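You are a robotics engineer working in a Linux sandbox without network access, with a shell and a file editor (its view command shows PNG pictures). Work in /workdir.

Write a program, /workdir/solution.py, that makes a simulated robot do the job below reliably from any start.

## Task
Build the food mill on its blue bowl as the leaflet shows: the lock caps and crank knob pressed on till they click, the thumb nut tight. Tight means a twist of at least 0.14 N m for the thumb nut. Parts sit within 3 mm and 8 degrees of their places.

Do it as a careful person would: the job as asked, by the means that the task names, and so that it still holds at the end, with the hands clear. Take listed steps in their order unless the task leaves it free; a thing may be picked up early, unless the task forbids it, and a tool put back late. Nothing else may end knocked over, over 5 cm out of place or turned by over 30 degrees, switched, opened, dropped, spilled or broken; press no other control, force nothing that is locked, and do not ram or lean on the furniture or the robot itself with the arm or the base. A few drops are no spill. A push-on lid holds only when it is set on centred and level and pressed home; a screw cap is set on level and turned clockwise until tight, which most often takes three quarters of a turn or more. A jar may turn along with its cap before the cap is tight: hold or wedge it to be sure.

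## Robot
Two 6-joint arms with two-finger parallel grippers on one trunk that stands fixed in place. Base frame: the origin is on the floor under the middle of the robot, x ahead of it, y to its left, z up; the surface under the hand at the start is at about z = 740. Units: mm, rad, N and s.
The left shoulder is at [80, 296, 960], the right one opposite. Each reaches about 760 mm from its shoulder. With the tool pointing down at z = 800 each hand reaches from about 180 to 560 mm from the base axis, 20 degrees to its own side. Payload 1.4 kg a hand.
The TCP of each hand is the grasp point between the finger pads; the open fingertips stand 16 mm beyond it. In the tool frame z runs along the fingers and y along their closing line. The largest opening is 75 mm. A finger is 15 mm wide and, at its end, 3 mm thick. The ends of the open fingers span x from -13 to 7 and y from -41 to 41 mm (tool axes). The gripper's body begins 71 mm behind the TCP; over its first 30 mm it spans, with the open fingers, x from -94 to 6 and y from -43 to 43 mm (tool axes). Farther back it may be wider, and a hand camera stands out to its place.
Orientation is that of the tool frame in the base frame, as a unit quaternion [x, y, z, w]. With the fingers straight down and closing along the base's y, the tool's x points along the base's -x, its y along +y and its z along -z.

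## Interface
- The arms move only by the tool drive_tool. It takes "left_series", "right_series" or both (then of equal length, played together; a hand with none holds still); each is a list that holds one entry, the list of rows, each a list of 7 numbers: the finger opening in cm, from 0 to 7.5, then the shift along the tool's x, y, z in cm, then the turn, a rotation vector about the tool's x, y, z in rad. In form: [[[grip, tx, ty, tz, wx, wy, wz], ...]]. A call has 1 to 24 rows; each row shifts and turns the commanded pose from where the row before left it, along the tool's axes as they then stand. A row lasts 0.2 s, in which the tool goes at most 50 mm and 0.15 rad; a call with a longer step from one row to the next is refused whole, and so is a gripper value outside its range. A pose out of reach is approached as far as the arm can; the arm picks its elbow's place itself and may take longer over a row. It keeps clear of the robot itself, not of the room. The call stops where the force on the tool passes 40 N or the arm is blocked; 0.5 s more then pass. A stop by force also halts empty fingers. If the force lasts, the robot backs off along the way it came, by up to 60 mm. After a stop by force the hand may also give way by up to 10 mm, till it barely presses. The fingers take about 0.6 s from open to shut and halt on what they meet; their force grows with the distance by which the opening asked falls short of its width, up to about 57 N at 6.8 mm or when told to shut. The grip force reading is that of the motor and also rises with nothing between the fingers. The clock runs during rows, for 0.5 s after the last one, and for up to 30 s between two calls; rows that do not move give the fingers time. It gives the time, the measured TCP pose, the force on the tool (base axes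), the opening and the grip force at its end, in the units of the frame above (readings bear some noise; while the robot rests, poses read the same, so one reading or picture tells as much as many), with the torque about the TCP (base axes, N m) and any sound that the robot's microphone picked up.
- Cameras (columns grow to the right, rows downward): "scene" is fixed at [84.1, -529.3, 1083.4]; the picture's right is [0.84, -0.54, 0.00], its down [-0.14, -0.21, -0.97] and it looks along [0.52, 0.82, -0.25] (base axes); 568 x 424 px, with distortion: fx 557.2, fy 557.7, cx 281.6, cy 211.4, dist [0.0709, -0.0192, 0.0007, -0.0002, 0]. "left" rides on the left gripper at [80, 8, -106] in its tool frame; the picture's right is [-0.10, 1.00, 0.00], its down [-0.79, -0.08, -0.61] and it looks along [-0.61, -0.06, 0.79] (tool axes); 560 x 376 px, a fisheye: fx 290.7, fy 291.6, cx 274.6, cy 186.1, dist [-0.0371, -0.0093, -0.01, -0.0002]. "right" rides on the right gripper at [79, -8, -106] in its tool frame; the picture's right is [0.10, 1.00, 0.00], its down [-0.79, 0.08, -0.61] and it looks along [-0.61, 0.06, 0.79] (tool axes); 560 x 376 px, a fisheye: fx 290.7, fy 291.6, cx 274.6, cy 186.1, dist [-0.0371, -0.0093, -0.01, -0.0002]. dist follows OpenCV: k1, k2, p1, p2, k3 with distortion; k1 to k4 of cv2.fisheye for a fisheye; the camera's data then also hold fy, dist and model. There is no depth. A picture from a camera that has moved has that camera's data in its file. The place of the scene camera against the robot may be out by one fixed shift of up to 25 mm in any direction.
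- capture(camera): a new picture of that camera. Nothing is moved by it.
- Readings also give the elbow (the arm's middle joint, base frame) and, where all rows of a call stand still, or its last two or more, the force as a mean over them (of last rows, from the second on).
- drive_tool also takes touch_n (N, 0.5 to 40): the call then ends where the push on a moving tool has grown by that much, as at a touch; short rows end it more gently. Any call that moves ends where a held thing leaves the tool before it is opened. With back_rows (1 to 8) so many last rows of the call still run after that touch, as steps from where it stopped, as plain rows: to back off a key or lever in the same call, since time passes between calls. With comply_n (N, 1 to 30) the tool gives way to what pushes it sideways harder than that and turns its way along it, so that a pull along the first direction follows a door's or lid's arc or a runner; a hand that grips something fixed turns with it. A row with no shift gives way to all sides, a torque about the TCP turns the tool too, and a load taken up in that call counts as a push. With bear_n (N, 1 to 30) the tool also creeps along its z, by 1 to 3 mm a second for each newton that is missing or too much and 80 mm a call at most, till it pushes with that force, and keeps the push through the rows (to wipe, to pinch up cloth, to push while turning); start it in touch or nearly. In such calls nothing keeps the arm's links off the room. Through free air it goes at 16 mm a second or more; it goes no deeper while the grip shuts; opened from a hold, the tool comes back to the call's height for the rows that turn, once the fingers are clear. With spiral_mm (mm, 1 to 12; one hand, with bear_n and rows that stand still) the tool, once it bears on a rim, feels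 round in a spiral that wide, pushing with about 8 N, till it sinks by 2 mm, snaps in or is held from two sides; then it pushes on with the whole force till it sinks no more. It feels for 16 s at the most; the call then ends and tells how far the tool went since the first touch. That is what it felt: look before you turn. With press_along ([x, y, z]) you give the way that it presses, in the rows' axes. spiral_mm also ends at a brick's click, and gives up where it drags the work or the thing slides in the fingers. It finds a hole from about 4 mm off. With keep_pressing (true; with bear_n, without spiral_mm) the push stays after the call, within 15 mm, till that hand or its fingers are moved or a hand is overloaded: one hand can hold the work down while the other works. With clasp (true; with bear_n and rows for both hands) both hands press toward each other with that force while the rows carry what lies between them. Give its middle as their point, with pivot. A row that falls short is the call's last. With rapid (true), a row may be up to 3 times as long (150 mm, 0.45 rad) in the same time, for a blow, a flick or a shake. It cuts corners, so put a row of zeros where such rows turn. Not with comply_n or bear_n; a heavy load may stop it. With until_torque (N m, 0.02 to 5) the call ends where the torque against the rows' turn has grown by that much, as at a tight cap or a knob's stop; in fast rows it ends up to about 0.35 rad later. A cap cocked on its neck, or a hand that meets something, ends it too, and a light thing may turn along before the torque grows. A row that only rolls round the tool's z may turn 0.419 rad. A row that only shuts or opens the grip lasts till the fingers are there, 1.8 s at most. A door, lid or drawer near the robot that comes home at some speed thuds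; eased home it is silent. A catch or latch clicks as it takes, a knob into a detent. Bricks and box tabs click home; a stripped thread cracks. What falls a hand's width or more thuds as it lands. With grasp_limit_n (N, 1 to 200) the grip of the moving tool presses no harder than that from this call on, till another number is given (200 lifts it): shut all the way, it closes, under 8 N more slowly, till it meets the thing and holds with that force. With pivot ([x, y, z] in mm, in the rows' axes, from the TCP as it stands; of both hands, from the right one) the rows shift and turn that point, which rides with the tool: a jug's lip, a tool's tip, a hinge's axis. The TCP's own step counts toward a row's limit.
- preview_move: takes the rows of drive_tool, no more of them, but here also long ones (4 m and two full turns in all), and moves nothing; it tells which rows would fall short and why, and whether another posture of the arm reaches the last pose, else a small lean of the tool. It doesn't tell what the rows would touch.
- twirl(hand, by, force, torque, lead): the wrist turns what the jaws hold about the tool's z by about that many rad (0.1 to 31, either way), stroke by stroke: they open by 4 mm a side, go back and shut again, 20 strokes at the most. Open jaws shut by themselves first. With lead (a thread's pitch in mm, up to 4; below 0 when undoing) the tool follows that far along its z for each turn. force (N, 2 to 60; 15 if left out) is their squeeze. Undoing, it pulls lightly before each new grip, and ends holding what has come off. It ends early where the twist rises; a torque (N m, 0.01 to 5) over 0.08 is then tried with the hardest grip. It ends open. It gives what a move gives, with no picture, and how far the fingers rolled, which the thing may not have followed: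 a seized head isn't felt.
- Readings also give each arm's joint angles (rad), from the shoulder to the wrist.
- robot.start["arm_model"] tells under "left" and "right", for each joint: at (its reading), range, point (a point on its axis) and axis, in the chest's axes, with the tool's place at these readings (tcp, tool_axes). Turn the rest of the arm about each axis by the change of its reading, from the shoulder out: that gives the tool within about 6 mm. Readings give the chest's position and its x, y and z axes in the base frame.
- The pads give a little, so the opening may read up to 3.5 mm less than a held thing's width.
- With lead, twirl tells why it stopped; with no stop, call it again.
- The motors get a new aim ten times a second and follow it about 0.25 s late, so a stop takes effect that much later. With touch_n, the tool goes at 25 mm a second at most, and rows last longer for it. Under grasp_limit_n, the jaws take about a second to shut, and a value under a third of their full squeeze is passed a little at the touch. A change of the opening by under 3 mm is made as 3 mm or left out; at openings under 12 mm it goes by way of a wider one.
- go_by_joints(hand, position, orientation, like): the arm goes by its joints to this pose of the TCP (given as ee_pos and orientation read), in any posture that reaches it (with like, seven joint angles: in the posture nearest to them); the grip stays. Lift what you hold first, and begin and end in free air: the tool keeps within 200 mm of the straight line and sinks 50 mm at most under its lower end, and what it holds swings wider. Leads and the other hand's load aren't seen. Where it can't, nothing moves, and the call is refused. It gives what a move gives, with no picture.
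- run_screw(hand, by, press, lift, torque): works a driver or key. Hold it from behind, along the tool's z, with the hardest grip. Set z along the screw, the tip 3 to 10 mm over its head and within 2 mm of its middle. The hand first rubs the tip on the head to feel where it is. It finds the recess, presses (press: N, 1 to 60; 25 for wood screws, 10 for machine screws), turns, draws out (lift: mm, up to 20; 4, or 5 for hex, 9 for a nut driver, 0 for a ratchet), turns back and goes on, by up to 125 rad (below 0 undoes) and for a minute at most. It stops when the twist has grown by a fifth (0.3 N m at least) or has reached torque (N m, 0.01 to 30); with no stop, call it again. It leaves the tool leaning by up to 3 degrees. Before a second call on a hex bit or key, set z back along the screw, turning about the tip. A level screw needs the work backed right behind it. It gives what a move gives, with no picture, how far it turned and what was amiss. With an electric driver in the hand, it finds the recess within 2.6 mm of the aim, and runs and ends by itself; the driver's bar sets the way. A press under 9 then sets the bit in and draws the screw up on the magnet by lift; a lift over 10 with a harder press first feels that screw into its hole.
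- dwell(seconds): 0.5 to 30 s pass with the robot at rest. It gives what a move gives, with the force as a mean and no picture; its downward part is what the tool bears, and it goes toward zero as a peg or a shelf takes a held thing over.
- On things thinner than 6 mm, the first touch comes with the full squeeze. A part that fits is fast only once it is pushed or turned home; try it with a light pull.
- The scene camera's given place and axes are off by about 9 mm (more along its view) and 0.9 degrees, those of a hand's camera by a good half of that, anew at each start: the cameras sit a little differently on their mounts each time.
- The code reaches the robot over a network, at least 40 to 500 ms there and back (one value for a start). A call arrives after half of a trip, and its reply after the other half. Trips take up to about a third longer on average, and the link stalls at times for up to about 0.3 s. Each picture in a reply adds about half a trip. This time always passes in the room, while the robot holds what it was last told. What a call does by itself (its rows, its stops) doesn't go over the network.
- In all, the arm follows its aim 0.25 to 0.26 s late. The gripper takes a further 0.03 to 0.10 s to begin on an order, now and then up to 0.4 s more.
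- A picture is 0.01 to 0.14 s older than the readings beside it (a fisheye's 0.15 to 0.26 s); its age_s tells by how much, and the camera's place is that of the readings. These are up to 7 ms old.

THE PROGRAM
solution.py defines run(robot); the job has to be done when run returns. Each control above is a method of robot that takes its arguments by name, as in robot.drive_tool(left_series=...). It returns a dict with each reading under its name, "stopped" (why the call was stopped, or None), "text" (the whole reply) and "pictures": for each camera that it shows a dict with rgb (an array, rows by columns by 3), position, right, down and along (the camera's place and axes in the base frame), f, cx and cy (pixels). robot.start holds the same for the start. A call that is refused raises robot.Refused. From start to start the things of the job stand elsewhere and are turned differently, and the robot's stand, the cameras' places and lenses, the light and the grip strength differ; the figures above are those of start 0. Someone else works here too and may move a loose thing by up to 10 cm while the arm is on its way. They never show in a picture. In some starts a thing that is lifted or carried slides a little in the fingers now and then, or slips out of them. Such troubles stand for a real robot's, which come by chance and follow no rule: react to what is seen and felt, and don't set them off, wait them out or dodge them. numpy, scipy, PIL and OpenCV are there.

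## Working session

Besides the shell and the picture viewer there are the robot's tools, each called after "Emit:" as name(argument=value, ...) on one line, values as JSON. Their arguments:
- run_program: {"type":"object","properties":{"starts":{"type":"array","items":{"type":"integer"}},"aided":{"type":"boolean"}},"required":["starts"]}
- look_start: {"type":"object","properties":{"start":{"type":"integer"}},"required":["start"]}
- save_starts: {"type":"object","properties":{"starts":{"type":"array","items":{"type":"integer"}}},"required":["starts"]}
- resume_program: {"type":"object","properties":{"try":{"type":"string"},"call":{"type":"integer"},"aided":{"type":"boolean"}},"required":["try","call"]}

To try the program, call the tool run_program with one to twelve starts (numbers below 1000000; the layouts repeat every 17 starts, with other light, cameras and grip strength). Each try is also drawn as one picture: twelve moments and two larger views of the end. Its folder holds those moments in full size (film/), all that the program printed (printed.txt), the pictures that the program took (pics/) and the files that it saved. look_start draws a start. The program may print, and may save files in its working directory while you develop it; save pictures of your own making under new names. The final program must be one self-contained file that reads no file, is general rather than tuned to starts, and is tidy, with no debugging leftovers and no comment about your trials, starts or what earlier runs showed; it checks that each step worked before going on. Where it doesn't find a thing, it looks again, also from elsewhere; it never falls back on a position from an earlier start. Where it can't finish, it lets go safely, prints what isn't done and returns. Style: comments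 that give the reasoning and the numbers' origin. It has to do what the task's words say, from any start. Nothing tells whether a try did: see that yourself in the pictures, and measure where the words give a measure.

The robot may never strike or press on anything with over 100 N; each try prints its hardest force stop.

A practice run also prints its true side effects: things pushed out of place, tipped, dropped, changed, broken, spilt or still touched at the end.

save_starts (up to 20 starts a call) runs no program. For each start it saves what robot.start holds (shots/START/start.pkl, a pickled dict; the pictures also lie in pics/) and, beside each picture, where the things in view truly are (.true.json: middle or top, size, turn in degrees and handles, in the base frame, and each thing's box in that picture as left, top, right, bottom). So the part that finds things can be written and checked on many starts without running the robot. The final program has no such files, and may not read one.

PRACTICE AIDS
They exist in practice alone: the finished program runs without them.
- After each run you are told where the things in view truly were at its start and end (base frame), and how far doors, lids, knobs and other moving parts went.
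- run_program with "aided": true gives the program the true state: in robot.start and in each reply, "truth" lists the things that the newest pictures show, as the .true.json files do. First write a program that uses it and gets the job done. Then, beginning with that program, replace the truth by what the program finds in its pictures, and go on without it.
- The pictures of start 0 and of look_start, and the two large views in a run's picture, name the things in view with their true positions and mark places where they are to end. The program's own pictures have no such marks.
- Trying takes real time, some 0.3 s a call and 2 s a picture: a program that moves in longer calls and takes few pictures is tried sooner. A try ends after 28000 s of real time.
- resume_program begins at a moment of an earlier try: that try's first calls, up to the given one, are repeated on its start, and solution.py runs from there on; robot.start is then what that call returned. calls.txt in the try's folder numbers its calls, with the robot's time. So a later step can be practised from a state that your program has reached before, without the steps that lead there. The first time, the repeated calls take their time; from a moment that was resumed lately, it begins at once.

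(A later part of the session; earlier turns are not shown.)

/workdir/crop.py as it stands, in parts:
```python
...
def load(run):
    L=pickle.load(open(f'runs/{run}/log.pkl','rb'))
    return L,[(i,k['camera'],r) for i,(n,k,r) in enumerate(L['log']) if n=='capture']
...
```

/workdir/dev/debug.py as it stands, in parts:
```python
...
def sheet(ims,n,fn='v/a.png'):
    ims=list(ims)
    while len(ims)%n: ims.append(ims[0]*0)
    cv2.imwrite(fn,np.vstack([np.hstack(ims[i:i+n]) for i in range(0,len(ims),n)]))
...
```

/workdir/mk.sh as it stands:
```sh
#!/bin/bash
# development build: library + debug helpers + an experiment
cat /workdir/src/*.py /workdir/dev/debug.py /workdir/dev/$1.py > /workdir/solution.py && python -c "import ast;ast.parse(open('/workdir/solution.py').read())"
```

```bash
cd /workdir && cat dev/debug.py lib.py; for f in x3 x5 x7 x11 x12 x13; do echo "#### $f"; cat dev/$f.py; done
```

```text
import pickle, time
np.set_printoptions(precision=2, suppress=True, linewidth=200)
TRUE={'mill bowl':'bowl','mill hopper':'hopper','sieve disc':'disc','mill rotor':'rotor','rotor spring':'spring','spring collar':'collar','mill bridge':'bridge','lock cap':'cap','mill crank':'crank','thumb nut':'nut','crank knob':'knob'}
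def true_pose(t):
    T=frame(rot_z(t['yaw']*DEG),[t['centre'][0],t['centre'][1],TABLE]); n=TRUE[t['name']]
    if n=='crank': T=T@shift(-22)
    if n=='knob': T=T@frame(rot_z(math.pi))@frame(rot_y(math.pi/2),[-15.75,0,11])
    return T
class Recorder:
    def __init__(s,robot): s.robot=robot; s.start=robot.start; s.log=[]; s.Refused=robot.Refused; s.truth={}; s.count=0; s.note(robot.start)
    def note(s,r):
        s.newest=r.get('truth',getattr(s,'newest',[]))
        for t in r.get('truth',[]): s.truth[(t['name'],tuple(t['centre']))]=t
    def __getattr__(s,name):
        def f(**kw):
            r=getattr(s.robot,name)(**kw); s.count+=1
            if name=='preview_move':
                if 'every row' not in r['text']: print('   preview:',r['text'][:300])
                return r
            s.log.append((name,kw,r)); s.note(r); return r
        return f
    def save(s): pickle.dump(dict(start=s.start,log=s.log),open('log.pkl','wb'))
def overlay(view,fits,k=2):
    im=cv2.resize(np.uint8(255*(view.rgb[:,:,::-1]/255)**0.75),None,fx=k,fy=k,interpolation=cv2.INTER_CUBIC)
    for th,f in fits.items():
        if len(f.X)==0: continue
        uv=view.pixel(apply(f.pose,f.X)); col=(0,255,0) if getattr(f,'good',True) else (0,0,255)
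        for p in uv: cv2.circle(im,tuple(np.int32(((p+.5)*k-.5)*8)),6,col,-1,cv2.LINE_AA,3)
        cv2.putText(im,'%.2f'%f.match,tuple(np.int32(uv.min(0)*k)),0,.4,(255,0,0))
    return im
def sheet(ims,n,fn='v/a.png'):
    ims=list(ims)
    while len(ims)%n: ims.append(ims[0]*0)
    cv2.imwrite(fn,np.vstack([np.hstack(ims[i:i+n]) for i in range(0,len(ims),n)]))
def init_truth(cell,truths,noise=0):
    free=list(cell.parts)
    for t in truths:
        if t['name'] not in TRUE: continue
        p=next((p for p in free if p.name==TRUE[t['name']]),None)
        if p is None: continue
        free.remove(p); T=true_pose(t)
        cell.belief.put(p,None,T,np.full(6,1e-3)); cell.belief.loosen(p,spreads((2,2,.15),(.1,.1,2)),shift(*T[:3,3]))
def replay(run):
    """cell with a fake robot, and the run's views"""
    L=pickle.load(open(f'/workdir/runs/{run}/log.pkl','rb'))
    class R: start=L['start']
    cell=Cell(R); V=[]; T={}
    for t in L['start'].get('truth',[]): T[(t['name'],tuple(t['centre']))]=t
    for i,(n,k,r) in enumerate(L['log']):
        for t in r.get('truth',[]): T[(t['name'],tuple(t['centre']))]=t
        if n=='capture':
            R.capture=lambda **kw:r; v=getattr(cell,k['camera']).photograph(); v.truth=r.get('truth'); v.index=i; V.append(v)
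        else:
            for h in cell.hands: h.take_in(r)
    return cell,V,list(T.values())
import os,sys,types
def film(cell):
    """keeps an overlay of every look"""
    if hasattr(Cell,'_m'): return
    Cell._m=Cell.measure; os.makedirs('ov',exist_ok=True)
    def measure(self,view,things):
        fits=Cell._m(self,view,things); n=len(self.robot.log)
        cv2.imwrite('ov/%04d_%s.jpg'%(n,view.hand.side),overlay(view,fits),[1,92]); return fits
    Cell.measure=measure
def tell(cell,*names):
    for p in cell.parts:
        if p.name in names:
            c=apply(p.pose,p.shape.middle); ts=[t for t in cell.robot.newest if TRUE.get(t['name'])==p.name]
            t=min(ts,key=lambda t:norm(t['centre']-c)) if ts else None
            print('   [%d]'%len(cell.robot.log),p.name,'est',c,'yaw %.1f tilt %.1f foot %.1f'%(yaw_of(p.pose)/DEG,tilt_of(p.pose)/DEG,p.pose[2,3]),'| true',t and (t['centre'],t['yaw'],t['tilt'],t['foot_top_z']))
def dump_cell(cell):
    ix=lambda n: None if n is None else cell.belief.nodes.index(n)
    d=dict(P=cell.belief.P,start=cell.robot.start0,n=cell.robot.base+cell.robot.count,nodes=[],clutter=[(c.spread,c.height,T) for c,T in cell.clutter],wall=cell.wall)
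    for n in cell.belief.nodes:
        if isinstance(n,Hand): d['nodes'].append(dict(errors=n.errors,slack_at=n.slack_at,aim=n.aim,grip=n.grip,load=ix(n.load),state=(n.state.read,n.state.q,n.state.opening)))
        else: d['nodes'].append(dict(local=n.local,parent=ix(n.parent),known=n.known))
    return d
def checkpoint(cell,name):
    d=dump_cell(cell); pickle.dump(d,open('ck_%s.pkl'%name,'wb')); print('CHECKPOINT',name,'call',d['n'])
def begin(robot,ck=None):
    rec=Recorder(robot); rec.start0=robot.start; rec.base=0
    if ck:
        d=pickle.load(open(ck,'rb')); rec.start=rec.start0=d['start']; rec.base=d['n']
    cell=Cell(rec); film(cell)
    if ck:
        cell.belief.P=d['P']; N=cell.belief.nodes; cell.wall=d['wall']; cell.clutter=[(Shape(rod(r,0,h)),T) for r,h,T in d['clutter']]
        for n,e in zip(N,d['nodes']):
            for k,v in e.items():
                if k in('load','parent'): v=None if v is None else N[v]
                if k=='state': v=Reading(*v)
                setattr(n,k,v)
    return cell
def aided_survey(cell):
    Porter(cell).park(cell.right)
    for hand,sg in zip(cell.hands,(1,-1)):
        for x,y,g in ((380,330,75),(560,330,35),(520,100,75),(360,100,35)) if sg>0 else ((380,-150,75),(580,-120,35),(520,60,75),(380,60,35)):
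            cell.go_see(hand,np.array([x,y,TABLE]),300,(12 if x>450 else -5)*DEG,g)
            cell.views=getattr(cell,'views',[])+[hand.photograph()]
        Porter(cell).park(hand)
    init_truth(cell,list(cell.robot.truth.values()))
    for v in cell.views:
        cell.measure_fingers(v); eye=v.hand.camera.pose_at(v.states)
        th=[p for p in cell.parts if p.known and angle_between(p.pose[:3,3]-eye[:3,3],eye[:3,2])<50*DEG and norm(p.pose[:3,3]-eye[:3,3])<420]
        th.sort(key=lambda p:-p.shape.radius/norm(p.pose[:3,3]-eye[:3,3])); cell.measure(v,th)
    for t in cell.robot.truth.values():
        if t['name'] not in TRUE and 'leaflet' not in t['name']: cell.clutter.append((Shape(rod(max(t['size'][:2])/2,0,t['size'][2])),shift(*t['centre'][:2],TABLE)))
    cell.wall=max(p.pose[1,3]+p.shape.spread for p in cell.parts)+45

def extra(r):
    import re
    return [l for l in r['text'].split('\n') if not re.match(r'(left_|right_|chest|clock|left joints|right joints|stops so far)',l)] or ''
def lower(P,hand,goal,heights,wait=2,**kw):
    part=hand.load
    for h in heights:
        T=P.tool_for(hand,raised(goal(),h))
        r=hand.drive(hand.keeping_lag(hand.straight(T,4)),wait,**kw)
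        print('  lower',h,'at',apply(inv(goal()),part.pose[:3,3]),'F',hand.force,'lag',hand.chain.pose(hand.aim)[:3,3]-hand.state.read[:3,3],extra(r))
    return apply(inv(goal()),part.pose[:3,3])[2]
def spiral(hand,goal,force=8,mm=4):
    r=hand.drive([],2,bear_n=force,spiral_mm=mm,press_along=(hand.pose[:3,:3].T@-UP).tolist())
    print('  spiral at',apply(inv(goal()),hand.load.pose[:3,3]),'F',hand.force,r['clock'],extra(r))
    return apply(inv(goal()),hand.load.pose[:3,3])[2]
def watch(cell,point,things,dist=200,pitch=62):
    cell.go_see(cell.right,point,dist,pitch*DEG,75); cell.look(cell.right,things)
import glob
for _f in sorted(glob.glob('/workdir/src/*.py'))+['/workdir/dev/debug.py']: exec(compile(open(_f).read(),_f,'exec'))
#### x3
def mount(P,part,parent,seat,rise,engage,goals=None,spare=10,back=60):
    cell=P.cell; L,R=cell.hands; hop=cell.part('hopper')
    goal=P.fetch(part,goals or [parent.pose@seat],rise); tell(cell,part.name)
    rel=inv(parent.pose)@goal; G=lambda: parent.pose@rel; key=lambda:L.load.local[:3,3]
    cell.travel(L,P.tool_for(L,raised(G(),rise))); cell.look(L,[parent,part]); tell(cell,parent.name,part.name)
    watch(cell,part.pose[:3,3],[parent,part]); tell(cell,parent.name,part.name)
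    L.line(P.tool_for(L,raised(G(),engage+6))); cell.look(L,[parent,part]); L.settle(P.tool_for(L,raised(G(),engage+3)),key(),0.5); cell.look(R,[parent,part]); tell(cell,parent.name,part.name)
    checkpoint(cell,part.name+'_over')
    z=lower(P,L,G,(engage,engage-3,engage-6))
    if z>engage-3.5: z=spiral(L,G)
    if z<engage-3: lower(P,L,G,[h for h in (z-8,z/2,3) if 2<h<z]+[0,-3])
    cell.look(R,[parent,part]); tell(cell,parent.name,part.name)
    P.release(L,parent,spare,back); cell.belief.loosen(part,spreads(1.5,1.5)); cell.look(L,[parent,part]); cell.look(R,[parent,part]); tell(cell,parent.name,part.name)
    P.park(R); checkpoint(cell,part.name)
def run(robot):
    cell=begin(robot,'/workdir/runs/011_start0/ck_disc.pkl'); P=Porter(cell); L,R=cell.hands; B=cell.belief
    try:
        bowl,hop,disc,rotor,spring,collar,bridge=[cell.part(n) for n in('bowl','hopper','disc','rotor','spring','collar','bridge')]
        B.put(disc,hop,hop.pose@shift(z=3),spreads((.6,.6,.2),(.2,.2,1)))
        mount(P,rotor,disc,shift(z=3),85,26)
        mount(P,spring,rotor,shift(z=35),85,64)
        mount(P,collar,rotor,shift(z=55),65,44)
        mount(P,bridge,hop,shift(z=71),55,22)
    finally: cell.robot.save()
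#### x5
def over(P,part,parent,goals,rise,engage,see):
    cell=P.cell; L,R=cell.hands
    goal=P.fetch(part,goals,rise)
    rel=inv(parent.pose)@goal; G=lambda: parent.pose@rel; key=lambda:L.load.local[:3,3]
    cell.travel(L,P.tool_for(L,raised(G(),rise))); cell.look(L,see+[part])
    watch(cell,part.pose[:3,3]-10*UP,see+[part],pitch=66)
    L.line(P.tool_for(L,raised(G(),engage+6))); cell.look(L,see+[part]); L.settle(P.tool_for(L,raised(G(),engage+3)),key(),0.5); cell.look(R,see+[part]); tell(cell,part.name)
    return G
def run(robot):
    cell=begin(robot,'/workdir/runs/013_start0/ck_crank.pkl'); P=Porter(cell); L,R=cell.hands; B=cell.belief
    try:
        bowl,hop,disc,rotor,spring,collar,bridge,crank,nut,knob=[cell.part(n) for n in('bowl','hopper','disc','rotor','spring','collar','bridge','crank','nut','knob')]
        for cap,sg in zip([p for p in cell.parts if p.name=='cap'],(1,-1)): B.put(cap,hop,hop.pose@shift(sg*73.3,0,81),spreads(.5,.5))
        B.loosen(bowl,spreads((1.5,1.5,.01),(.01,.01,1.5))); B.loosen(rotor,spreads((1,1,.1),.7))
        G=over(P,nut,rotor,[rotor.pose@shift(z=88)],35,11,[crank,rotor]); tell(cell,'rotor','crank')
        checkpoint(cell,'nut_over')
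        z=lower(P,L,G,(10,8,6,4,2,0,-2),touch_n=6)
        cell.look(R,[crank,nut]); tell(cell,'crank','rotor','nut')
        checkpoint(cell,'nut_down')
    finally: cell.robot.save()
#### x7
def about(point,a): return shift(*point)@frame(rot_z(a))@shift(*-point)
def arc(hand,F,a0,a1,step=6*DEG):
    n=math.ceil(abs(a1-a0)/step); q=hand.state.q; path=[]
    for i in range(1,n+1):
        q=hand.reach(F(a0+(a1-a0)*i/n),q,1*DEG); assert q is not None,i
        path.append(q)
    return path
def run(robot):
    cell=begin(robot,'/workdir/runs/014_start0/ck_nut_down.pkl'); P=Porter(cell); L,R=cell.hands; B=cell.belief
    try:
        bowl,hop,disc,rotor,spring,collar,bridge,crank,nut,knob=[cell.part(n) for n in('bowl','hopper','disc','rotor','spring','collar','bridge','crank','nut','knob')]
        c=nut.pose[:3,3].copy(); T0=L.pose
        h=R.heading_to(c)+30*DEG
        post=lambda r: shift(*rotor.pose[:2,3],0)@frame(rot_z(h))@shift(-r,0,878)@frame(aimed(0,80*DEG))@shift(z=-16)
        cell.travel(R,post(110),0); cell.look(R,[crank,nut]); R.line(post(36),10); R.settle(post(36),within=1.5); cell.look(R,[crank,nut]); tell(cell,'nut','crank')
        B.attach(nut,rotor); L.load=None
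        rel=inv(shift(*nut.pose[:3,3]))@T0; turned=0
        F=lambda a: shift(*rotor.pose[:2,3],max(878,c[2]-turned/(2*math.pi))-1)@frame(rot_z(a))@rel
        hi=next(a for a in range(50,-1,-10) if L.allowed(arc(L,F,0,a*DEG+.01)))*DEG; lo=-80*DEG; print('hi',hi/DEG)
        a=0
        for k in range(40):
            q0=L.pose; r=L.drive(arc(L,F,a,lo),1,until_torque=0.2); d=wrap(yaw_of(q0)-yaw_of(L.pose)); turned+=d; a=a-d
            print(' stroke',k,round(d/DEG),round(turned/DEG),'F',L.force,'T',L.torque,'FR',R.force,r['clock'],extra(r))
            if r['stopped'] or 'torque' in str(extra(r)): break
            L.set_grip(36); L.drive([],1)
            L.follow(arc(L,F,a,hi)); a=hi
            if k%4==3 or k>16:
                B.loosen(bowl,spreads((1,1,.01),(.01,.01,1))); v=cell.look(L,[]); t={t['name']:t for t in cell.robot.newest}; print('    ',rotor.pose[:2,3],[(t[n]['centre'],t[n]['yaw'],t[n]['foot_top_z']) for n in('thumb nut','mill crank') if n in t])
            L.settle(F(a),(0,0,12),1.5,2); L.set_grip(0,grasp_limit_n=200); L.drive([],1)
        R.photograph(); tell(cell,'rotor','crank','nut'); L.photograph()
        checkpoint(cell,'nut_tight')
    finally: cell.robot.save()
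#### x11
def about(point,a): return shift(*point)@frame(rot_z(a))@shift(*-point)
def arc(hand,F,a0,a1,step=6*DEG):
    n=math.ceil(abs(a1-a0)/step); q=hand.state.q; path=[]
    for i in range(1,n+1):
        q=hand.reach(F(a0+(a1-a0)*i/n),q,1*DEG); assert q is not None,i
        path.append(q)
    return path
def yaws(cell,hand):
    hand.photograph(); t={t['name']:t for t in cell.robot.newest}; g=lambda n:(t[n]['yaw'] if n in t else float('nan'))
    print('     nut',g('thumb nut'),'nut-rotor',wrap(g('thumb nut')-g('mill rotor'),360),'disc',g('sieve disc'),'hop',g('mill hopper'),t['thumb nut']['centre'],t['thumb nut']['tilt'])

STIFF=np.array([220,450,300,25,20,15.])
def lead(hand,q,F,point):
    T,p,ax=hand.chain.forward(q); c=apply(T,point)
    return np.array([ax[i]@cross((c-p[i])/1000,F) for i in range(6)])/STIFF

def run(robot):
    cell=begin(robot,'/workdir/runs/016_start0/ck_nut_tight.pkl'); P=Porter(cell); L,R=cell.hands; B=cell.belief
    try:
        bowl,hop,disc,rotor,spring,collar,bridge,crank,nut,knob=[cell.part(n) for n in('bowl','hopper','disc','rotor','spring','collar','bridge','crank','nut','knob')]
        R.line(R.pose@shift(z=-120)); R.set_grip(75); yaws(cell,R)
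        c=rotor.pose[:3,3].copy(); T0=L.pose; pt=(0,0,10); F=lambda b: about(c,b)@T0
        for f,ut in ((0,0),(32,0),(32,.08),(32,.12),(32,.16),(32,.2)):
            ask=0; a=0
            for k in range(8):
                if f==0 or L.force[2]>f-2: break
                ask+=min(20,1.2*(f-L.force[2])); q=L.reach(F(a),L.state.q); r=L.drive([q+lead(L,q,-ask*UP,pt)],3)
            print('  ask',ask,'F',L.force,'T',L.torque,L.pose[:3,3]); tz=[];fz=[]
            for k in range(1 if ut else 8):
                d=(80 if ut else 10)*DEG; Ts=L.pose
                r=L.drive([q+lead(L,q,-ask*UP,pt) for q in arc(L,F,a,a-d,3.4*DEG)],0,**(dict(until_torque=ut) if ut else {})); a-=wrap(yaw_of(Ts)-yaw_of(L.pose)) if ut else d
                tz.append(L.torque[2]+cross((L.pose[:3,3]-c)/1000,L.force)[2]); fz.append(L.force[2])
            print(f,ut,'turned',a/DEG,'Tz',np.array(tz),np.mean(tz),'Fz',np.array(fz),extra(r)); yaws(cell,R)
            L.drive([L.reach(F(a),L.state.q)],2); L.set_grip(36); L.follow(arc(L,F,a,0.001)); L.settle(F(0),pt,1); L.set_grip(0); L.drive([],1)
    finally: cell.robot.save()
#### x12
def about(point,a): return shift(*point)@frame(rot_z(a))@shift(*-point)
def arc(hand,F,a0,a1,step=6*DEG):
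    n=math.ceil(abs(a1-a0)/step); q=hand.state.q; path=[]
    for i in range(1,n+1):
        q=hand.reach(F(a0+(a1-a0)*i/n),q,1*DEG); assert q is not None,i
        path.append(q)
    return path
def yaws(cell,hand):
    hand.photograph(); t={t['name']:t for t in cell.robot.newest}; g=lambda n:(t[n]['yaw'] if n in t else float('nan'))
    print('     nut',g('thumb nut'),'nut-rotor',wrap(g('thumb nut')-g('mill rotor'),360),'disc',g('sieve disc'),'hop',g('mill hopper'),t['thumb nut']['centre'],t['thumb nut']['tilt'])
def over(P,part,parent,goals,rise,engage,see):
    cell=P.cell; L,R=cell.hands
    goal=P.fetch(part,goals,rise)
    rel=inv(parent.pose)@goal; G=lambda: parent.pose@rel; key=lambda:L.load.local[:3,3]
    cell.travel(L,P.tool_for(L,raised(G(),rise))); cell.look(L,see+[part])
    watch(cell,part.pose[:3,3]-10*UP,see+[part],pitch=66)
    L.line(P.tool_for(L,raised(G(),engage+6))); cell.look(L,see+[part]); L.settle(P.tool_for(L,raised(G(),engage+3)),key(),0.5); cell.look(R,see+[part]); tell(cell,part.name)
    return G

def run(robot):
    cell=begin(robot,'/workdir/runs/016_start0/ck_nut_tight.pkl'); P=Porter(cell); L,R=cell.hands; B=cell.belief
    try:
        bowl,hop,disc,rotor,spring,collar,bridge,crank,nut,knob=[cell.part(n) for n in('bowl','hopper','disc','rotor','spring','collar','bridge','crank','nut','knob')]
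        R.line(R.pose@shift(z=-120)); L.set_grip(45); L.line(raised(L.pose,50)); P.park(R)
        B.put(hop,bowl,frame(rot_z(157*DEG),(531,260,784)),spreads((1,1,.2),(.1,.1,1)))
        B.put(rotor,disc,frame(rot_z(0),(530,261,790)),spreads((1,1,.2),.5))
        B.put(crank,rotor,frame(rot_z(-89*DEG),(530,261,868)),spreads(.5,(1,1,3))); B.put(nut,rotor,shift(530,261,879),spreads(.5,.5))
        B.put(knob,None,true_pose(dict(name='crank knob',centre=[300,105],yaw=-149)),spreads((.3,2,2),(3,1,.01)))
        cell.look(L,[crank,nut]); tell(cell,'crank','nut','hopper')
        pin=lambda a: shift(*rotor.pose[:2,3],873)@shift(48*math.cos(a),48*math.sin(a))@frame(rot_z(L.heading_to(rotor.pose[:3,3])))@pinch(30*DEG,6,20)
        a0=yaw_of(crank.pose); a1=a0+wrap(yaw_of(hop.pose)-a0)
        cell.travel(L,raised(pin(a0),30),30); cell.look(L,[crank]); a0=yaw_of(crank.pose); L.line(pin(a0),6); L.settle(pin(a0),(0,0,10),1)
        L.set_grip(0,grasp_limit_n=6); print(L.state.opening); L.follow(L.keeping_lag(arc(L,pin,a0,a1))); print(L.force); L.set_grip(30,grasp_limit_n=200); L.line(raised(L.pose,40))
        B.put(crank,rotor,frame(rot_z(a1),crank.pose[:3,3]),spreads(.5,(1,1,5))); B.loosen(hop,spreads((1,1,.01),(.01,.01,1))); cell.look(L,[crank]); tell(cell,'crank','hopper')
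        checkpoint(cell,'swung')
        G=over(P,knob,crank,[crank.pose@shift(48,0,6)],40,20,[crank])
        checkpoint(cell,'knob_over')
        z=lower(P,L,G,(17,13,9,6,3,0),touch_n=8)
        for f in (0,6,12,18,24,30):
            q=L.reach(P.tool_for(L,G()),L.state.q); r=L.drive(L.divide(L.aim,L.pushing(q,-f*UP)),3); print('press',f,apply(inv(G()),knob.pose[:3,3]),L.force,extra(r))
            if 'heard' in r: break
        cell.look(R,[crank,knob]); tell(cell,'knob','crank')
        P.release(L,crank,14,40); cell.look(R,[crank,knob]); tell(cell,'knob','crank','hopper')
    finally: cell.robot.save()
#### x13
def run(robot):
    cell=begin(robot); P=Porter(cell); L,R=cell.hands
    try:
        P.park(R)
        for hand,pts in ((L,((340,390,75),(560,370,40),(560,170,75),(340,170,40))),(R,((340,-170,75),(580,-150,40),(560,30,75),(340,30,40)))):
            for x,y,g in pts:
                cell.go_see(hand,np.array([x,y,TABLE]),310,(10 if x>450 else -5)*DEG,g)
                hand.photograph()
            P.park(hand)
    finally: cell.robot.save()
```

```bash
cd /workdir && ./mk.sh x13 && ls runs | tail -30 && ls runs/023_start17 runs/023_start17/pics && cat runs/023_start17/printed.txt | head
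```

```text
007_start1
007_start2
007_start3
007_start4
007_start5
007_start7
008_start0
009_start0
010_start0
011_start0
012_start0
013_start0
014_start0
015_start0
016_start0
017_start0
018_start0
019_start0
020_start0
021_start0
022_start0
023_start17
023_start18
023_start19
023_start20
023_start21
023_start22
023_start23
023_start24
023_start25
runs/023_start17:
calls.txt
film
film.png
log.pkl
ov
pics
printed.txt
solution.py

runs/023_start17/pics:
000_left.json
000_left.png
000_right.json
000_right.png
000_scene.json
000_scene.png
006_left.json
006_left.png
011_left.json
011_left.png
015_left.json
015_left.png
019_left.json
019_left.png
026_right.json
026_right.png
030_right.json
030_right.png
035_right.json
035_right.png
039_right.json
039_right.png
```

Emit:
run_program(starts=[26,27,28,29,30,31,32,33], aided=true)

```text
start 26: the program ran to its end; ended at 31 s after 38 calls; force stops 0; side effects: none; picture: runs/024_start26/film.png
truly, at the start (base frame, mm): mill bowl middle [490.0, 76.0, 771.0], turned -91.0 degrees; mill hopper middle [518.0, 280.0, 786.0], turned -79.0 degrees; sieve disc middle [587.0, -210.0, 754.0], turned 17.0 degrees; mill rotor middle [350.0, -18.0, 790.0], turned 109.0 degrees; rotor spring middle [518.0, -112.0, 750.0], turned 147.0 degrees; spring collar middle [265.0, 171.0, 745.0], turned 112.0 degrees; mill bridge middle [334.0, -214.0, 745.0], turned 8.0 degrees; mill crank middle [355.0, 346.0, 753.0], turned -139.0 degrees; lock cap middle [338.0, 244.0, 748.0], turned 1.0 degrees; lock cap middle [394.0, -130.0, 748.0], turned -56.0 degrees; thumb nut middle [239.0, -22.0, 751.0], turned 36.0 degrees; crank knob middle [296.0, 93.0, 751.0], turned -89.0 degrees; red tin lid middle [288.0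, -341.0, 746.0], turned -91.0 degrees; annatto tin middle [373.0, -343.0, 764.0], turned -91.0 degrees; orange tin lid middle [287.0, -421.0, 746.0], turned -91.0 degrees; thyme tin middle [372.0, -423.0, 764.0], turned -91.0 degrees
truly, at the end (base frame, mm): mill bowl middle [490.0, 76.0, 771.0], turned -91.0 degrees; mill hopper middle [518.0, 280.0, 786.0], turned -79.0 degrees; sieve disc middle [587.0, -210.0, 754.0], turned 17.0 degrees; mill rotor middle [350.0, -18.0, 790.0], turned 109.0 degrees; rotor spring middle [518.0, -112.0, 750.0], turned 147.0 degrees; spring collar middle [265.0, 171.0, 745.0], turned 112.0 degrees; mill bridge middle [334.0, -214.0, 745.0], turned 8.0 degrees; mill crank middle [355.0, 346.0, 753.0], turned -139.0 degrees; lock cap middle [338.0, 244.0, 748.0], turned 1.0 degrees; lock cap middle [394.0, -130.0, 748.0], turned -56.0 degrees; thumb nut middle [239.0, -22.0, 751.0], turned 36.0 degrees; crank knob middle [296.0, 93.0, 751.0], turned -89.0 degrees; annatto tin middle [373.0, -343.0, 764.0], turned -91.0 degrees; red tin lid middle [288.0, -341.0, 746.0], turned -91.0 degrees; thyme tin middle [372.0, -423.0, 764.0], turned -91.0 degrees; orange tin lid middle [287.0, -421.0, 746.0], turned -91.0 degrees

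start 27: the program crashed; ended at 7 s after 9 calls; force stops 0; side effects: none; picture: runs/024_start27/film.png
truly, at the start (base frame, mm): mill bowl middle [464.0, 70.0, 771.0], turned -103.0 degrees; mill hopper middle [518.0, 302.0, 786.0], turned -120.0 degrees; sieve disc middle [607.0, -200.0, 754.0], turned -70.0 degrees; mill rotor middle [528.0, -111.0, 790.0], turned -60.0 degrees; rotor spring middle [421.0, -125.0, 750.0], turned -20.0 degrees; spring collar middle [285.0, 304.0, 745.0], turned 160.0 degrees; mill bridge middle [356.0, -190.0, 745.0], turned -28.0 degrees; mill crank middle [343.0, 289.0, 753.0], turned -139.0 degrees; lock cap middle [302.0, 202.0, 748.0], turned 140.0 degrees; lock cap middle [308.0, 29.0, 748.0], turned 40.0 degrees; thumb nut middle [267.0, 1.0, 751.0], turned -179.0 degrees; crank knob middle [358.0, 225.0, 751.0], turned 55.0 degrees; annatto tin middle [373.0, -343.0, 764.0], turned -91.0 degrees; red tin lid middle [288.0, -341.0, 746.0], turned -91.0 degrees; thyme tin middle [372.0, -423.0, 764.0], turned -91.0 degrees; orange tin lid middle [287.0, -421.0, 746.0], turned -91.0 degrees
truly, at the end (base frame, mm): mill bowl middle [464.0, 70.0, 771.0], turned -103.0 degrees; mill hopper middle [518.0, 302.0, 786.0], turned -120.0 degrees; sieve disc middle [607.0, -200.0, 754.0], turned -70.0 degrees; mill rotor middle [528.0, -111.0, 790.0], turned -60.0 degrees; rotor spring middle [421.0, -125.0, 750.0], turned -20.0 degrees; spring collar middle [285.0, 304.0, 745.0], turned 160.0 degrees; mill bridge middle [356.0, -190.0, 745.0], turned -28.0 degrees; mill crank middle [343.0, 289.0, 753.0], turned -139.0 degrees; lock cap middle [302.0, 202.0, 748.0], turned 140.0 degrees; lock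 cap middle [308.0, 29.0, 748.0], turned 40.0 degrees; thumb nut middle [267.0, 1.0, 751.0], turned -179.0 degrees; crank knob middle [358.0, 225.0, 751.0], turned 55.0 degrees; annatto tin middle [373.0, -343.0, 764.0], turned -91.0 degrees; red tin lid middle [288.0, -341.0, 746.0], turned -91.0 degrees; thyme tin middle [372.0, -423.0, 764.0], turned -91.0 degrees; orange tin lid middle [287.0, -421.0, 746.0], turned -91.0 degrees
Traceback (most recent call last):
  File "solution.py", line 1476, in run
    cell.go_see(hand,np.array([x,y,TABLE]),310,(10 if x>450 else -5)*DEG,g)
    ~~~~~~~~~~~^^^^^^^^^^^^^^^^^^^^^^^^^^^^^^^^^^^^^^^^^^^^^^^^^^^^^^^^^^^^
  File "solution.py", line 1114, in go_see
    return self.travel(hand, T, grip)
           ~~~~~~~~~~~^^^^^^^^^^^^^^^
  File "solution.py", line 1091, in travel
    hand.follow([q for a, b in zip(stations, stations[1:]) for q in hand.divide(a, b)], wait)
    ~~~~~~~~~~~^^^^^^^^^^^^^^^^^^^^^^^^^^^^^^^^^^^^^^^^^^^^^^^^^^^^^^^^^^^^^^^^^^^^^^^^^^^^^^
  File "solution.py", line 907, in follow
    raise Setback(f'the {self.side} arm was stopped: {self.halted}')
<run_path>.Setback: the left arm was stopped: stopped in row 3 (left hand): the arm was blocked; the commanded pose is now the measured one

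start 28: the program ran to its end; ended at 28 s after 38 calls; force stops 0; side effects: none; picture: runs/024_start28/film.png
truly, at the start (base frame, mm): mill bowl middle [538.0, 150.0, 771.0], turned -89.0 degrees; mill hopper middle [586.0, 352.0, 786.0], turned -72.0 degrees; sieve disc middle [640.0, -144.0, 754.0], turned -39.0 degrees; mill rotor middle [603.0, 0.0, 790.0], turned -54.0 degrees; rotor spring middle [453.0, 257.0, 750.0], turned -30.0 degrees; spring collar middle [327.0, 281.0, 745.0], turned -25.0 degrees; mill bridge middle [474.0, -70.0, 745.0], turned 26.0 degrees; mill crank middle [415.0, 304.0, 753.0], turned 59.0 degrees; lock cap middle [389.0, 241.0, 748.0], turned -160.0 degrees; lock cap middle [322.0, 121.0, 748.0], turned -25.0 degrees; thumb nut middle [397.0, 115.0, 751.0], turned 94.0 degrees; crank knob middle [337.0, 66.0, 751.0], turned -65.0 degrees; red tin lid middle [359.0, -271.0, 746.0], turned -91.0 degrees; annatto tin middle [444.0, -272.0, 764.0], turned -91.0 degrees; orange tin lid middle [358.0, -351.0, 746.0], turned -91.0 degrees; thyme tin middle [443.0, -352.0, 764.0], turned -91.0 degrees
truly, at the end (base frame, mm): mill bowl middle [538.0, 150.0, 771.0], turned -89.0 degrees; mill hopper middle [586.0, 352.0, 786.0], turned -72.0 degrees; sieve disc middle [640.0, -144.0, 754.0], turned -39.0 degrees; mill rotor middle [603.0, 0.0, 790.0], turned -54.0 degrees; rotor spring middle [453.0, 257.0, 750.0], turned -30.0 degrees; spring collar middle [327.0, 281.0, 745.0], turned -25.0 degrees; mill bridge middle [474.0, -70.0, 745.0], turned 26.0 degrees; mill crank middle [415.0, 304.0, 753.0], turned 59.0 degrees; lock cap middle [389.0, 241.0, 748.0], turned -160.0 degrees; lock cap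 middle [322.0, 121.0, 748.0], turned -25.0 degrees; thumb nut middle [397.0, 115.0, 751.0], turned 94.0 degrees; crank knob middle [337.0, 66.0, 751.0], turned -65.0 degrees; orange tin lid middle [358.0, -351.0, 746.0], turned -91.0 degrees; red tin lid middle [359.0, -271.0, 746.0], turned -91.0 degrees; thyme tin middle [443.0, -352.0, 764.0], turned -91.0 degrees; annatto tin middle [444.0, -272.0, 764.0], turned -91.0 degrees

start 29: the program ran to its end; ended at 28 s after 38 calls; force stops 0; side effects: none; picture: runs/024_start29/film.png
truly, at the start (base frame, mm): mill bowl middle [560.0, 146.0, 771.0], turned -91.0 degrees; mill hopper middle [549.0, 383.0, 786.0], turned -131.0 degrees; sieve disc middle [656.0, -167.0, 754.0], turned -37.0 degrees; mill rotor middle [376.0, 51.0, 790.0], turned 71.0 degrees; rotor spring middle [466.0, 242.0, 750.0], turned 162.0 degrees; spring collar middle [435.0, 287.0, 745.0], turned -84.0 degrees; mill bridge middle [513.0, -104.0, 745.0], turned -141.0 degrees; mill crank middle [346.0, 402.0, 753.0], turned -108.0 degrees; lock cap middle [412.0, 214.0, 748.0], turned -113.0 degrees; lock cap middle [588.0, 1.0, 748.0], turned -108.0 degrees; thumb nut middle [522.0, 18.0, 751.0], turned 35.0 degrees; crank knob middle [346.0, 324.0, 751.0], turned -122.0 degrees; red tin lid middle [359.0, -271.0, 746.0], turned -91.0 degrees; annatto tin middle [444.0, -272.0, 764.0], turned -91.0 degrees; orange tin lid middle [358.0, -351.0, 746.0], turned -91.0 degrees; thyme tin middle [443.0, -352.0, 764.0], turned -91.0 degrees
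truly, at the end (base frame, mm): mill bowl middle [560.0, 146.0, 771.0], turned -91.0 degrees; mill hopper middle [549.0, 383.0, 786.0], turned -131.0 degrees; sieve disc middle [656.0, -167.0, 754.0], turned -37.0 degrees; mill rotor middle [376.0, 51.0, 790.0], turned 71.0 degrees; rotor spring middle [466.0, 242.0, 750.0], turned 162.0 degrees; spring collar middle [435.0, 287.0, 745.0], turned -84.0 degrees; mill bridge middle [513.0, -104.0, 745.0], turned -141.0 degrees; mill crank middle [346.0, 402.0, 753.0], turned -108.0 degrees; lock cap middle [412.0, 214.0, 748.0], turned -113.0 degrees; lock cap middle [588.0, 1.0, 748.0], turned -108.0 degrees; thumb nut middle [522.0, 18.0, 751.0], turned 35.0 degrees; crank knob middle [346.0, 324.0, 751.0], turned -122.0 degrees; red tin lid middle [359.0, -271.0, 746.0], turned -91.0 degrees; orange tin lid middle [358.0, -351.0, 746.0], turned -91.0 degrees; annatto tin middle [444.0, -272.0, 764.0], turned -91.0 degrees; thyme tin middle [443.0, -352.0, 764.0], turned -91.0 degrees

start 30: the program ran to its end; ended at 27 s after 38 calls; force stops 0; side effects: none; picture: runs/024_start30/film.png
truly, at the start (base frame, mm): mill bowl middle [552.0, 141.0, 771.0], turned -104.0 degrees; mill hopper middle [590.0, 355.0, 786.0], turned -76.0 degrees; sieve disc middle [639.0, -139.0, 754.0], turned 37.0 degrees; mill rotor middle [593.0, -14.0, 790.0], turned -54.0 degrees; rotor spring middle [351.0, -168.0, 750.0], turned 94.0 degrees; spring collar middle [332.0, 415.0, 745.0], turned 42.0 degrees; mill bridge middle [478.0, -90.0, 745.0], turned -169.0 degrees; mill crank middle [403.0, 421.0, 753.0], turned 160.0 degrees; lock cap middle [366.0, 293.0, 748.0], turned 57.0 degrees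; lock cap middle [386.0, 73.0, 748.0], turned 105.0 degrees; thumb nut middle [404.0, 211.0, 751.0], turned 48.0 degrees; crank knob middle [349.0, 107.0, 751.0], turned 68.0 degrees; red tin lid middle [359.0, -271.0, 746.0], turned -91.0 degrees; annatto tin middle [444.0, -272.0, 764.0], turned -91.0 degrees; orange tin lid middle [358.0, -351.0, 746.0], turned -91.0 degrees; thyme tin middle [443.0, -352.0, 764.0], turned -91.0 degrees
truly, at the end (base frame, mm): mill bowl middle [552.0, 141.0, 771.0], turned -104.0 degrees; mill hopper middle [590.0, 355.0, 786.0], turned -76.0 degrees; sieve disc middle [639.0, -139.0, 754.0], turned 37.0 degrees; mill rotor middle [593.0, -14.0, 790.0], turned -54.0 degrees; rotor spring middle [351.0, -168.0, 750.0], turned 94.0 degrees; spring collar middle [332.0, 415.0, 745.0], turned 42.0 degrees; mill bridge middle [478.0, -90.0, 745.0], turned -169.0 degrees; mill crank middle [403.0, 421.0, 753.0], turned 160.0 degrees; lock cap middle [366.0, 293.0, 748.0], turned 57.0 degrees; lock cap middle [386.0, 73.0, 748.0], turned 105.0 degrees; thumb nut middle [404.0, 211.0, 751.0], turned 48.0 degrees; crank knob middle [349.0, 107.0, 751.0], turned 68.0 degrees; red tin lid middle [359.0, -271.0, 746.0], turned -91.0 degrees; orange tin lid middle [358.0, -351.0, 746.0], turned -91.0 degrees; annatto tin middle [444.0, -272.0, 764.0], turned -91.0 degrees; thyme tin middle [443.0, -352.0, 764.0], turned -91.0 degrees

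start 31: the program ran to its end; ended at 28 s after 38 calls; force stops 0; side effects: none; picture: runs/024_start31/film.png
truly, at the start (base frame, mm): mill bowl middle [514.0, 123.0, 771.0], turned -111.0 degrees; mill hopper middle [554.0, 319.0, 786.0], turned -75.0 degrees; sieve disc middle [642.0, -178.0, 754.0], turned 57.0 degrees; mill rotor middle [539.0, -51.0, 790.0], turned -51.0 degrees; rotor spring middle [385.0, 60.0, 750.0], turned -27.0 degrees; spring collar middle [295.0, 62.0, 745.0], turned -55.0 degrees; mill bridge middle [415.0, -156.0, 745.0], turned 93.0 degrees; mill crank middle [350.0, 153.0, 753.0], turned -4.0 degrees; lock cap middle [433.0, -44.0, 748.0], turned 73.0 degrees; lock cap middle [463.0, -251.0, 748.0], turned -43.0 degrees; thumb nut middle [440.0, 237.0, 751.0], turned -65.0 degrees; crank knob middle [299.0, 276.0, 751.0], turned 119.0 degrees; red tin lid middle [324.0, -306.0, 746.0], turned -91.0 degrees; annatto tin middle [409.0, -307.0, 764.0], turned -91.0 degrees; orange tin lid middle [322.0, -386.0, 746.0], turned -91.0 degrees; thyme tin middle [407.0, -387.0, 764.0], turned -91.0 degrees
truly, at the end (base frame, mm): mill bowl middle [514.0, 123.0, 771.0], turned -111.0 degrees; mill hopper middle [554.0, 319.0, 786.0], turned -75.0 degrees; sieve disc middle [642.0, -178.0, 754.0], turned 57.0 degrees; mill rotor middle [539.0, -51.0, 790.0], turned -51.0 degrees; rotor spring middle [385.0, 60.0, 750.0], turned -27.0 degrees; spring collar middle [295.0, 62.0, 745.0], turned -55.0 degrees; mill bridge middle [415.0, -156.0, 745.0], turned 93.0 degrees; mill crank middle [350.0, 153.0, 753.0], turned -4.0 degrees; lock cap middle [433.0, -44.0, 748.0], turned 73.0 degrees; lock cap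 middle [463.0, -251.0, 748.0], turned -43.0 degrees; thumb nut middle [440.0, 237.0, 751.0], turned -65.0 degrees; crank knob middle [299.0, 276.0, 751.0], turned 119.0 degrees; red tin lid middle [324.0, -306.0, 746.0], turned -91.0 degrees; annatto tin middle [409.0, -307.0, 764.0], turned -91.0 degrees; orange tin lid middle [322.0, -386.0, 746.0], turned -91.0 degrees; thyme tin middle [407.0, -387.0, 764.0], turned -91.0 degrees

start 32: the program crashed; ended at 7 s after 9 calls; force stops 0; side effects: none; picture: runs/024_start32/film.png
truly, at the start (base frame, mm): mill bowl middle [481.0, 92.0, 771.0], turned -96.0 degrees; mill hopper middle [573.0, 342.0, 786.0], turned 44.0 degrees; sieve disc middle [317.0, -215.0, 754.0], turned 116.0 degrees; mill rotor middle [550.0, -85.0, 790.0], turned -43.0 degrees; rotor spring middle [387.0, -29.0, 750.0], turned 116.0 degrees; spring collar middle [296.0, 334.0, 745.0], turned -30.0 degrees; mill bridge middle [485.0, -134.0, 745.0], turned -35.0 degrees; mill crank middle [399.0, 300.0, 753.0], turned 122.0 degrees; lock cap middle [290.0, 17.0, 748.0], turned 168.0 degrees; lock cap middle [283.0, 124.0, 748.0], turned 7.0 degrees; thumb nut middle [244.0, -102.0, 751.0], turned 38.0 degrees; crank knob middle [331.0, -71.0, 751.0], turned -13.0 degrees; red tin lid middle [288.0, -341.0, 746.0], turned -91.0 degrees; annatto tin middle [373.0, -343.0, 764.0], turned -91.0 degrees; orange tin lid middle [287.0, -421.0, 746.0], turned -91.0 degrees; thyme tin middle [372.0, -423.0, 764.0], turned -91.0 degrees
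truly, at the end (base frame, mm): mill bowl middle [481.0, 92.0, 771.0], turned -96.0 degrees; mill hopper middle [573.0, 342.0, 786.0], turned 44.0 degrees; sieve disc middle [317.0, -215.0, 754.0], turned 116.0 degrees; mill rotor middle [550.0, -85.0, 790.0], turned -43.0 degrees; rotor spring middle [387.0, -29.0, 750.0], turned 116.0 degrees; spring collar middle [296.0, 334.0, 745.0], turned -30.0 degrees; mill bridge middle [485.0, -134.0, 745.0], turned -35.0 degrees; mill crank middle [399.0, 300.0, 753.0], turned 122.0 degrees; lock cap middle [290.0, 17.0, 748.0], turned 168.0 degrees; lock cap middle [283.0, 124.0, 748.0], turned 7.0 degrees; thumb nut middle [244.0, -102.0, 751.0], turned 38.0 degrees; crank knob middle [331.0, -71.0, 751.0], turned -13.0 degrees; annatto tin middle [373.0, -343.0, 764.0], turned -91.0 degrees; red tin lid middle [288.0, -341.0, 746.0], turned -91.0 degrees; thyme tin middle [372.0, -423.0, 764.0], turned -91.0 degrees; orange tin lid middle [287.0, -421.0, 746.0], turned -91.0 degrees
Traceback (most recent call last):
  File "solution.py", line 1476, in run
    cell.go_see(hand,np.array([x,y,TABLE]),310,(10 if x>450 else -5)*DEG,g)
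    ~~~~~~~~~~~^^^^^^^^^^^^^^^^^^^^^^^^^^^^^^^^^^^^^^^^^^^^^^^^^^^^^^^^^^^^
  File "solution.py", line 1114, in go_see
    return self.travel(hand, T, grip)
           ~~~~~~~~~~~^^^^^^^^^^^^^^^
  File "solution.py", line 1091, in travel
    hand.follow([q for a, b in zip(stations, stations[1:]) for q in hand.divide(a, b)], wait)
    ~~~~~~~~~~~^^^^^^^^^^^^^^^^^^^^^^^^^^^^^^^^^^^^^^^^^^^^^^^^^^^^^^^^^^^^^^^^^^^^^^^^^^^^^^
  File "solution.py", line 907, in follow
    raise Setback(f'the {self.side} arm was stopped: {self.halted}')
<run_path>.Setback: the left arm was stopped: stopped in row 2 (left hand): the arm was blocked (forearm on something outside); the commanded pose is now the measured one

start 33: the program ran to its end; ended at 26 s after 38 calls; force stops 0; side effects: none; picture: runs/024_start33/film.png
truly, at the start (base frame, mm): mill bowl middle [515.0, 191.0, 771.0], turned -112.0 degrees; mill hopper middle [461.0, 423.0, 786.0], turned -58.0 degrees; sieve disc middle [449.0, -2.0, 754.0], turned 161.0 degrees; mill rotor middle [584.0, 15.0, 790.0], turned -47.0 degrees; rotor spring middle [340.0, 28.0, 750.0], turned -4.0 degrees; spring collar middle [348.0, 214.0, 745.0], turned -105.0 degrees; mill bridge middle [329.0, -112.0, 745.0], turned -147.0 degrees; mill crank middle [371.0, 128.0, 753.0], turned 162.0 degrees; lock cap middle [360.0, 64.0, 748.0], turned -82.0 degrees; lock cap middle [311.0, -3.0, 748.0], turned -27.0 degrees; thumb nut middle [561.0, -130.0, 751.0], turned 154.0 degrees; crank knob middle [325.0, 279.0, 751.0], turned 156.0 degrees; red tin lid middle [324.0, -235.0, 746.0], turned -91.0 degrees; annatto tin middle [409.0, -237.0, 764.0], turned -91.0 degrees; orange tin lid middle [322.0,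 -315.0, 746.0], turned -91.0 degrees; thyme tin middle [407.0, -317.0, 764.0], turned -91.0 degrees
truly, at the end (base frame, mm): mill bowl middle [515.0, 191.0, 771.0], turned -112.0 degrees; mill hopper middle [461.0, 423.0, 786.0], turned -58.0 degrees; sieve disc middle [449.0, -2.0, 754.0], turned 161.0 degrees; mill rotor middle [584.0, 15.0, 790.0], turned -47.0 degrees; rotor spring middle [340.0, 28.0, 750.0], turned -4.0 degrees; spring collar middle [348.0, 214.0, 745.0], turned -105.0 degrees; mill bridge middle [329.0, -112.0, 745.0], turned -147.0 degrees; mill crank middle [371.0, 128.0, 753.0], turned 162.0 degrees; lock cap middle [360.0, 64.0, 748.0], turned -82.0 degrees; lock cap middle [311.0, -3.0, 748.0], turned -27.0 degrees; thumb nut middle [561.0, -130.0, 751.0], turned 154.0 degrees; crank knob middle [325.0, 279.0, 751.0], turned 156.0 degrees; orange tin lid middle [322.0, -315.0, 746.0], turned -91.0 degrees; thyme tin middle [407.0, -317.0, 764.0], turned -91.0 degrees; red tin lid middle [324.0, -235.0, 746.0], turned -91.0 degrees; green tin lid middle [321.0, -395.0, 746.0], turned -91.0 degrees
```

View /workdir/runs/024_start32/film.png

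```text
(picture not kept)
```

```bash
cd /workdir && cat lg.py; python lg.py 024_start32 0 9 | cut -c1-600 | tail -12;  python lg.py 024_start27 0 9 | cut -c1-600 | tail -6; python - <<'E'
import pickle,glob,json,numpy as np
for s in range(17):
    f=glob.glob(f'/workdir/shots/{s}/**/*scene*.true.json',recursive=True)
    T={}
    for g in glob.glob(f'/workdir/shots/{s}/**/*.true.json',recursive=True):
        d=json.load(open(g))
        for t in (d if isinstance(d,list) else d.get('things',d)): T[t['name']]=t
    st=pickle.load(open(f'/workdir/shots/{s}/start.pkl','rb'))
    print(s,[ (n,t['centre'][:2]) for n,t in T.items() if 'leaf' in n or 'annatto' in n], st['left_ee_pos'],st['right_ee_pos'])
E
```

```text
import pickle,sys,re
L=pickle.load(open(f'/workdir/runs/{sys.argv[1]}/log.pkl','rb'))['log']
a=int(sys.argv[2]); b=int(sys.argv[3]) if len(sys.argv)>3 else None
for i,(n,k,r) in list(enumerate(L))[a:b]:
    if n=='capture': print(i,n,k['camera']); continue
    side='right' if 'right_series' in k or k.get('hand')=='right' else 'left'
    rows=k.get(side+'_series',[[]])[0]
    extra=[l for l in r['text'].split('\n') if not re.match(r'(left_|right_|chest|clock|left joints|right joints|stops so far)',l)]
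    print(i,n,side,len(rows),{x:y for x,y in k.items() if 'series' not in x},r.get('clock'),r.get(side+'_ee_pos'),'F',r.get(side+'_mean force',r.get(side+'_wrist_force')),'o',r.get(side+'_opening'),r.get(side+'_grip_force'),extra or '')
0 drive_tool right 7 {} 2.2 [326.4, -310.8, 932.7] F [2.7, 0.6, -0.1] o 75.0 0.1 
1 drive_tool left 9 {} 4.9 [318.1, 351.8, 931.7] F [0.5, -20.33, 13.27] o 73.4 0.0 
2 capture left
3 drive_tool left 8 {} 6.5 [317.8, 364.3, 927.8] F [2.0, -1.1, -0.2] o 40.4 0.0 ['the left forearm leant on something, up to 35 N', 'stopped in row 2 (left hand): the arm was blocked (forearm on something outside); the commanded pose is now the measured one']
0 drive_tool right 4 {} 1.7 [324.1, -308.9, 930.2] F [1.6, 0.1, 0.1] o 75.0 0.1 
1 drive_tool left 11 {} 5.1 [325.0, 352.2, 930.0] F [1.68, -18.8, 11.27] o 73.2 0.1 
2 capture left
3 drive_tool left 7 {} 7.2 [340.5, 366.9, 926.0] F [3.0, -1.1, 0.1] o 40.2 0.1 ['the left forearm leant on something, up to 24 N', 'stopped in row 3 (left hand): the arm was blocked; the commanded pose is now the measured one']
0 [('annatto tin', [409.0, -166.0])] [313.1, 241.8, 1016.5] [273.5, -8.3, 973.8]
1 [] [296.4, 154.0, 973.7] [281.1, -425.1, 971.5]
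2 [('annatto tin', [444.0, -272.0])] [286.9, 171.9, 1027.1] [322.0, -94.6, 973.5]
3 [] [317.1, 235.7, 1012.6] [287.0, -418.0, 971.0]
4 [('annatto tin', [479.0, -237.0])] [274.9, 190.1, 1022.4] [268.0, -60.8, 973.5]
5 [('annatto tin', [444.0, -272.0])] [305.1, 136.3, 973.6] [312.9, -116.3, 973.7]
6 [('annatto tin', [444.0, -272.0])] [313.7, 119.5, 973.1] [300.1, -146.7, 973.4]
7 [('annatto tin', [373.0, -201.0])] [342.2, 306.6, 973.4] [270.1, -53.7, 973.2]
8 [('annatto tin', [409.0, -307.0])] [290.5, 168.1, 997.8] [321.6, -89.2, 973.9]
9 [('annatto tin', [373.0, -343.0])] [266.2, 66.0, 1003.8] [340.5, -199.7, 973.3]
10 [('annatto tin', [373.0, -343.0])] [306.8, 131.9, 973.6] [302.5, -143.2, 973.2]
11 [('annatto tin', [444.0, -272.0])] [323.4, 230.2, 1030.5] [265.9, -69.8, 1020.9]
12 [('annatto tin', [444.0, -272.0])] [335.9, 211.3, 973.3] [267.1, -63.0, 973.3]
13 [('annatto tin', [444.0, -272.0])] [302.3, 141.1, 973.4] [269.0, -58.9, 1014.6]
14 [('annatto tin', [409.0, -307.0])] [318.4, 98.8, 973.7] [307.8, -130.7, 973.8]
15 [('annatto tin', [373.0, -343.0])] [296.5, 157.4, 1001.2] [312.7, -120.0, 973.9]
16 [] [302.2, 146.5, 973.1] [277.2, -433.8, 971.8]
```

```bash
cd /workdir && python - <<'E'
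from lib import *
ims=[]
for r in ('024_start32','024_start27'):
    for f in sorted(glob.glob(f'runs/{r}/pics/*left.png')):
        ims.append(cv2.imread(f))
sheet(ims,2)
a=cv2.imread('runs/024_start32/film/'+sorted(os.listdir('runs/024_start32/film'))[-3]); print(sorted(os.listdir('runs/024_start32/film')),a.shape)
cv2.imwrite('v/b.png',cv2.resize(np.uint8(255*(a/255)**0.55),None,fx=2,fy=2,interpolation=cv2.INTER_CUBIC))
E
```

```text
['00_0s.png', '01_0s.png', '02_0s.png', '03_5s.png', '04_5s.png', '05_5s.png', '06_5s.png', '07_5s.png', '08_5s.png', '09_7s.png', '10_7s.png', '11_7s.png'] (400, 640, 3)
```

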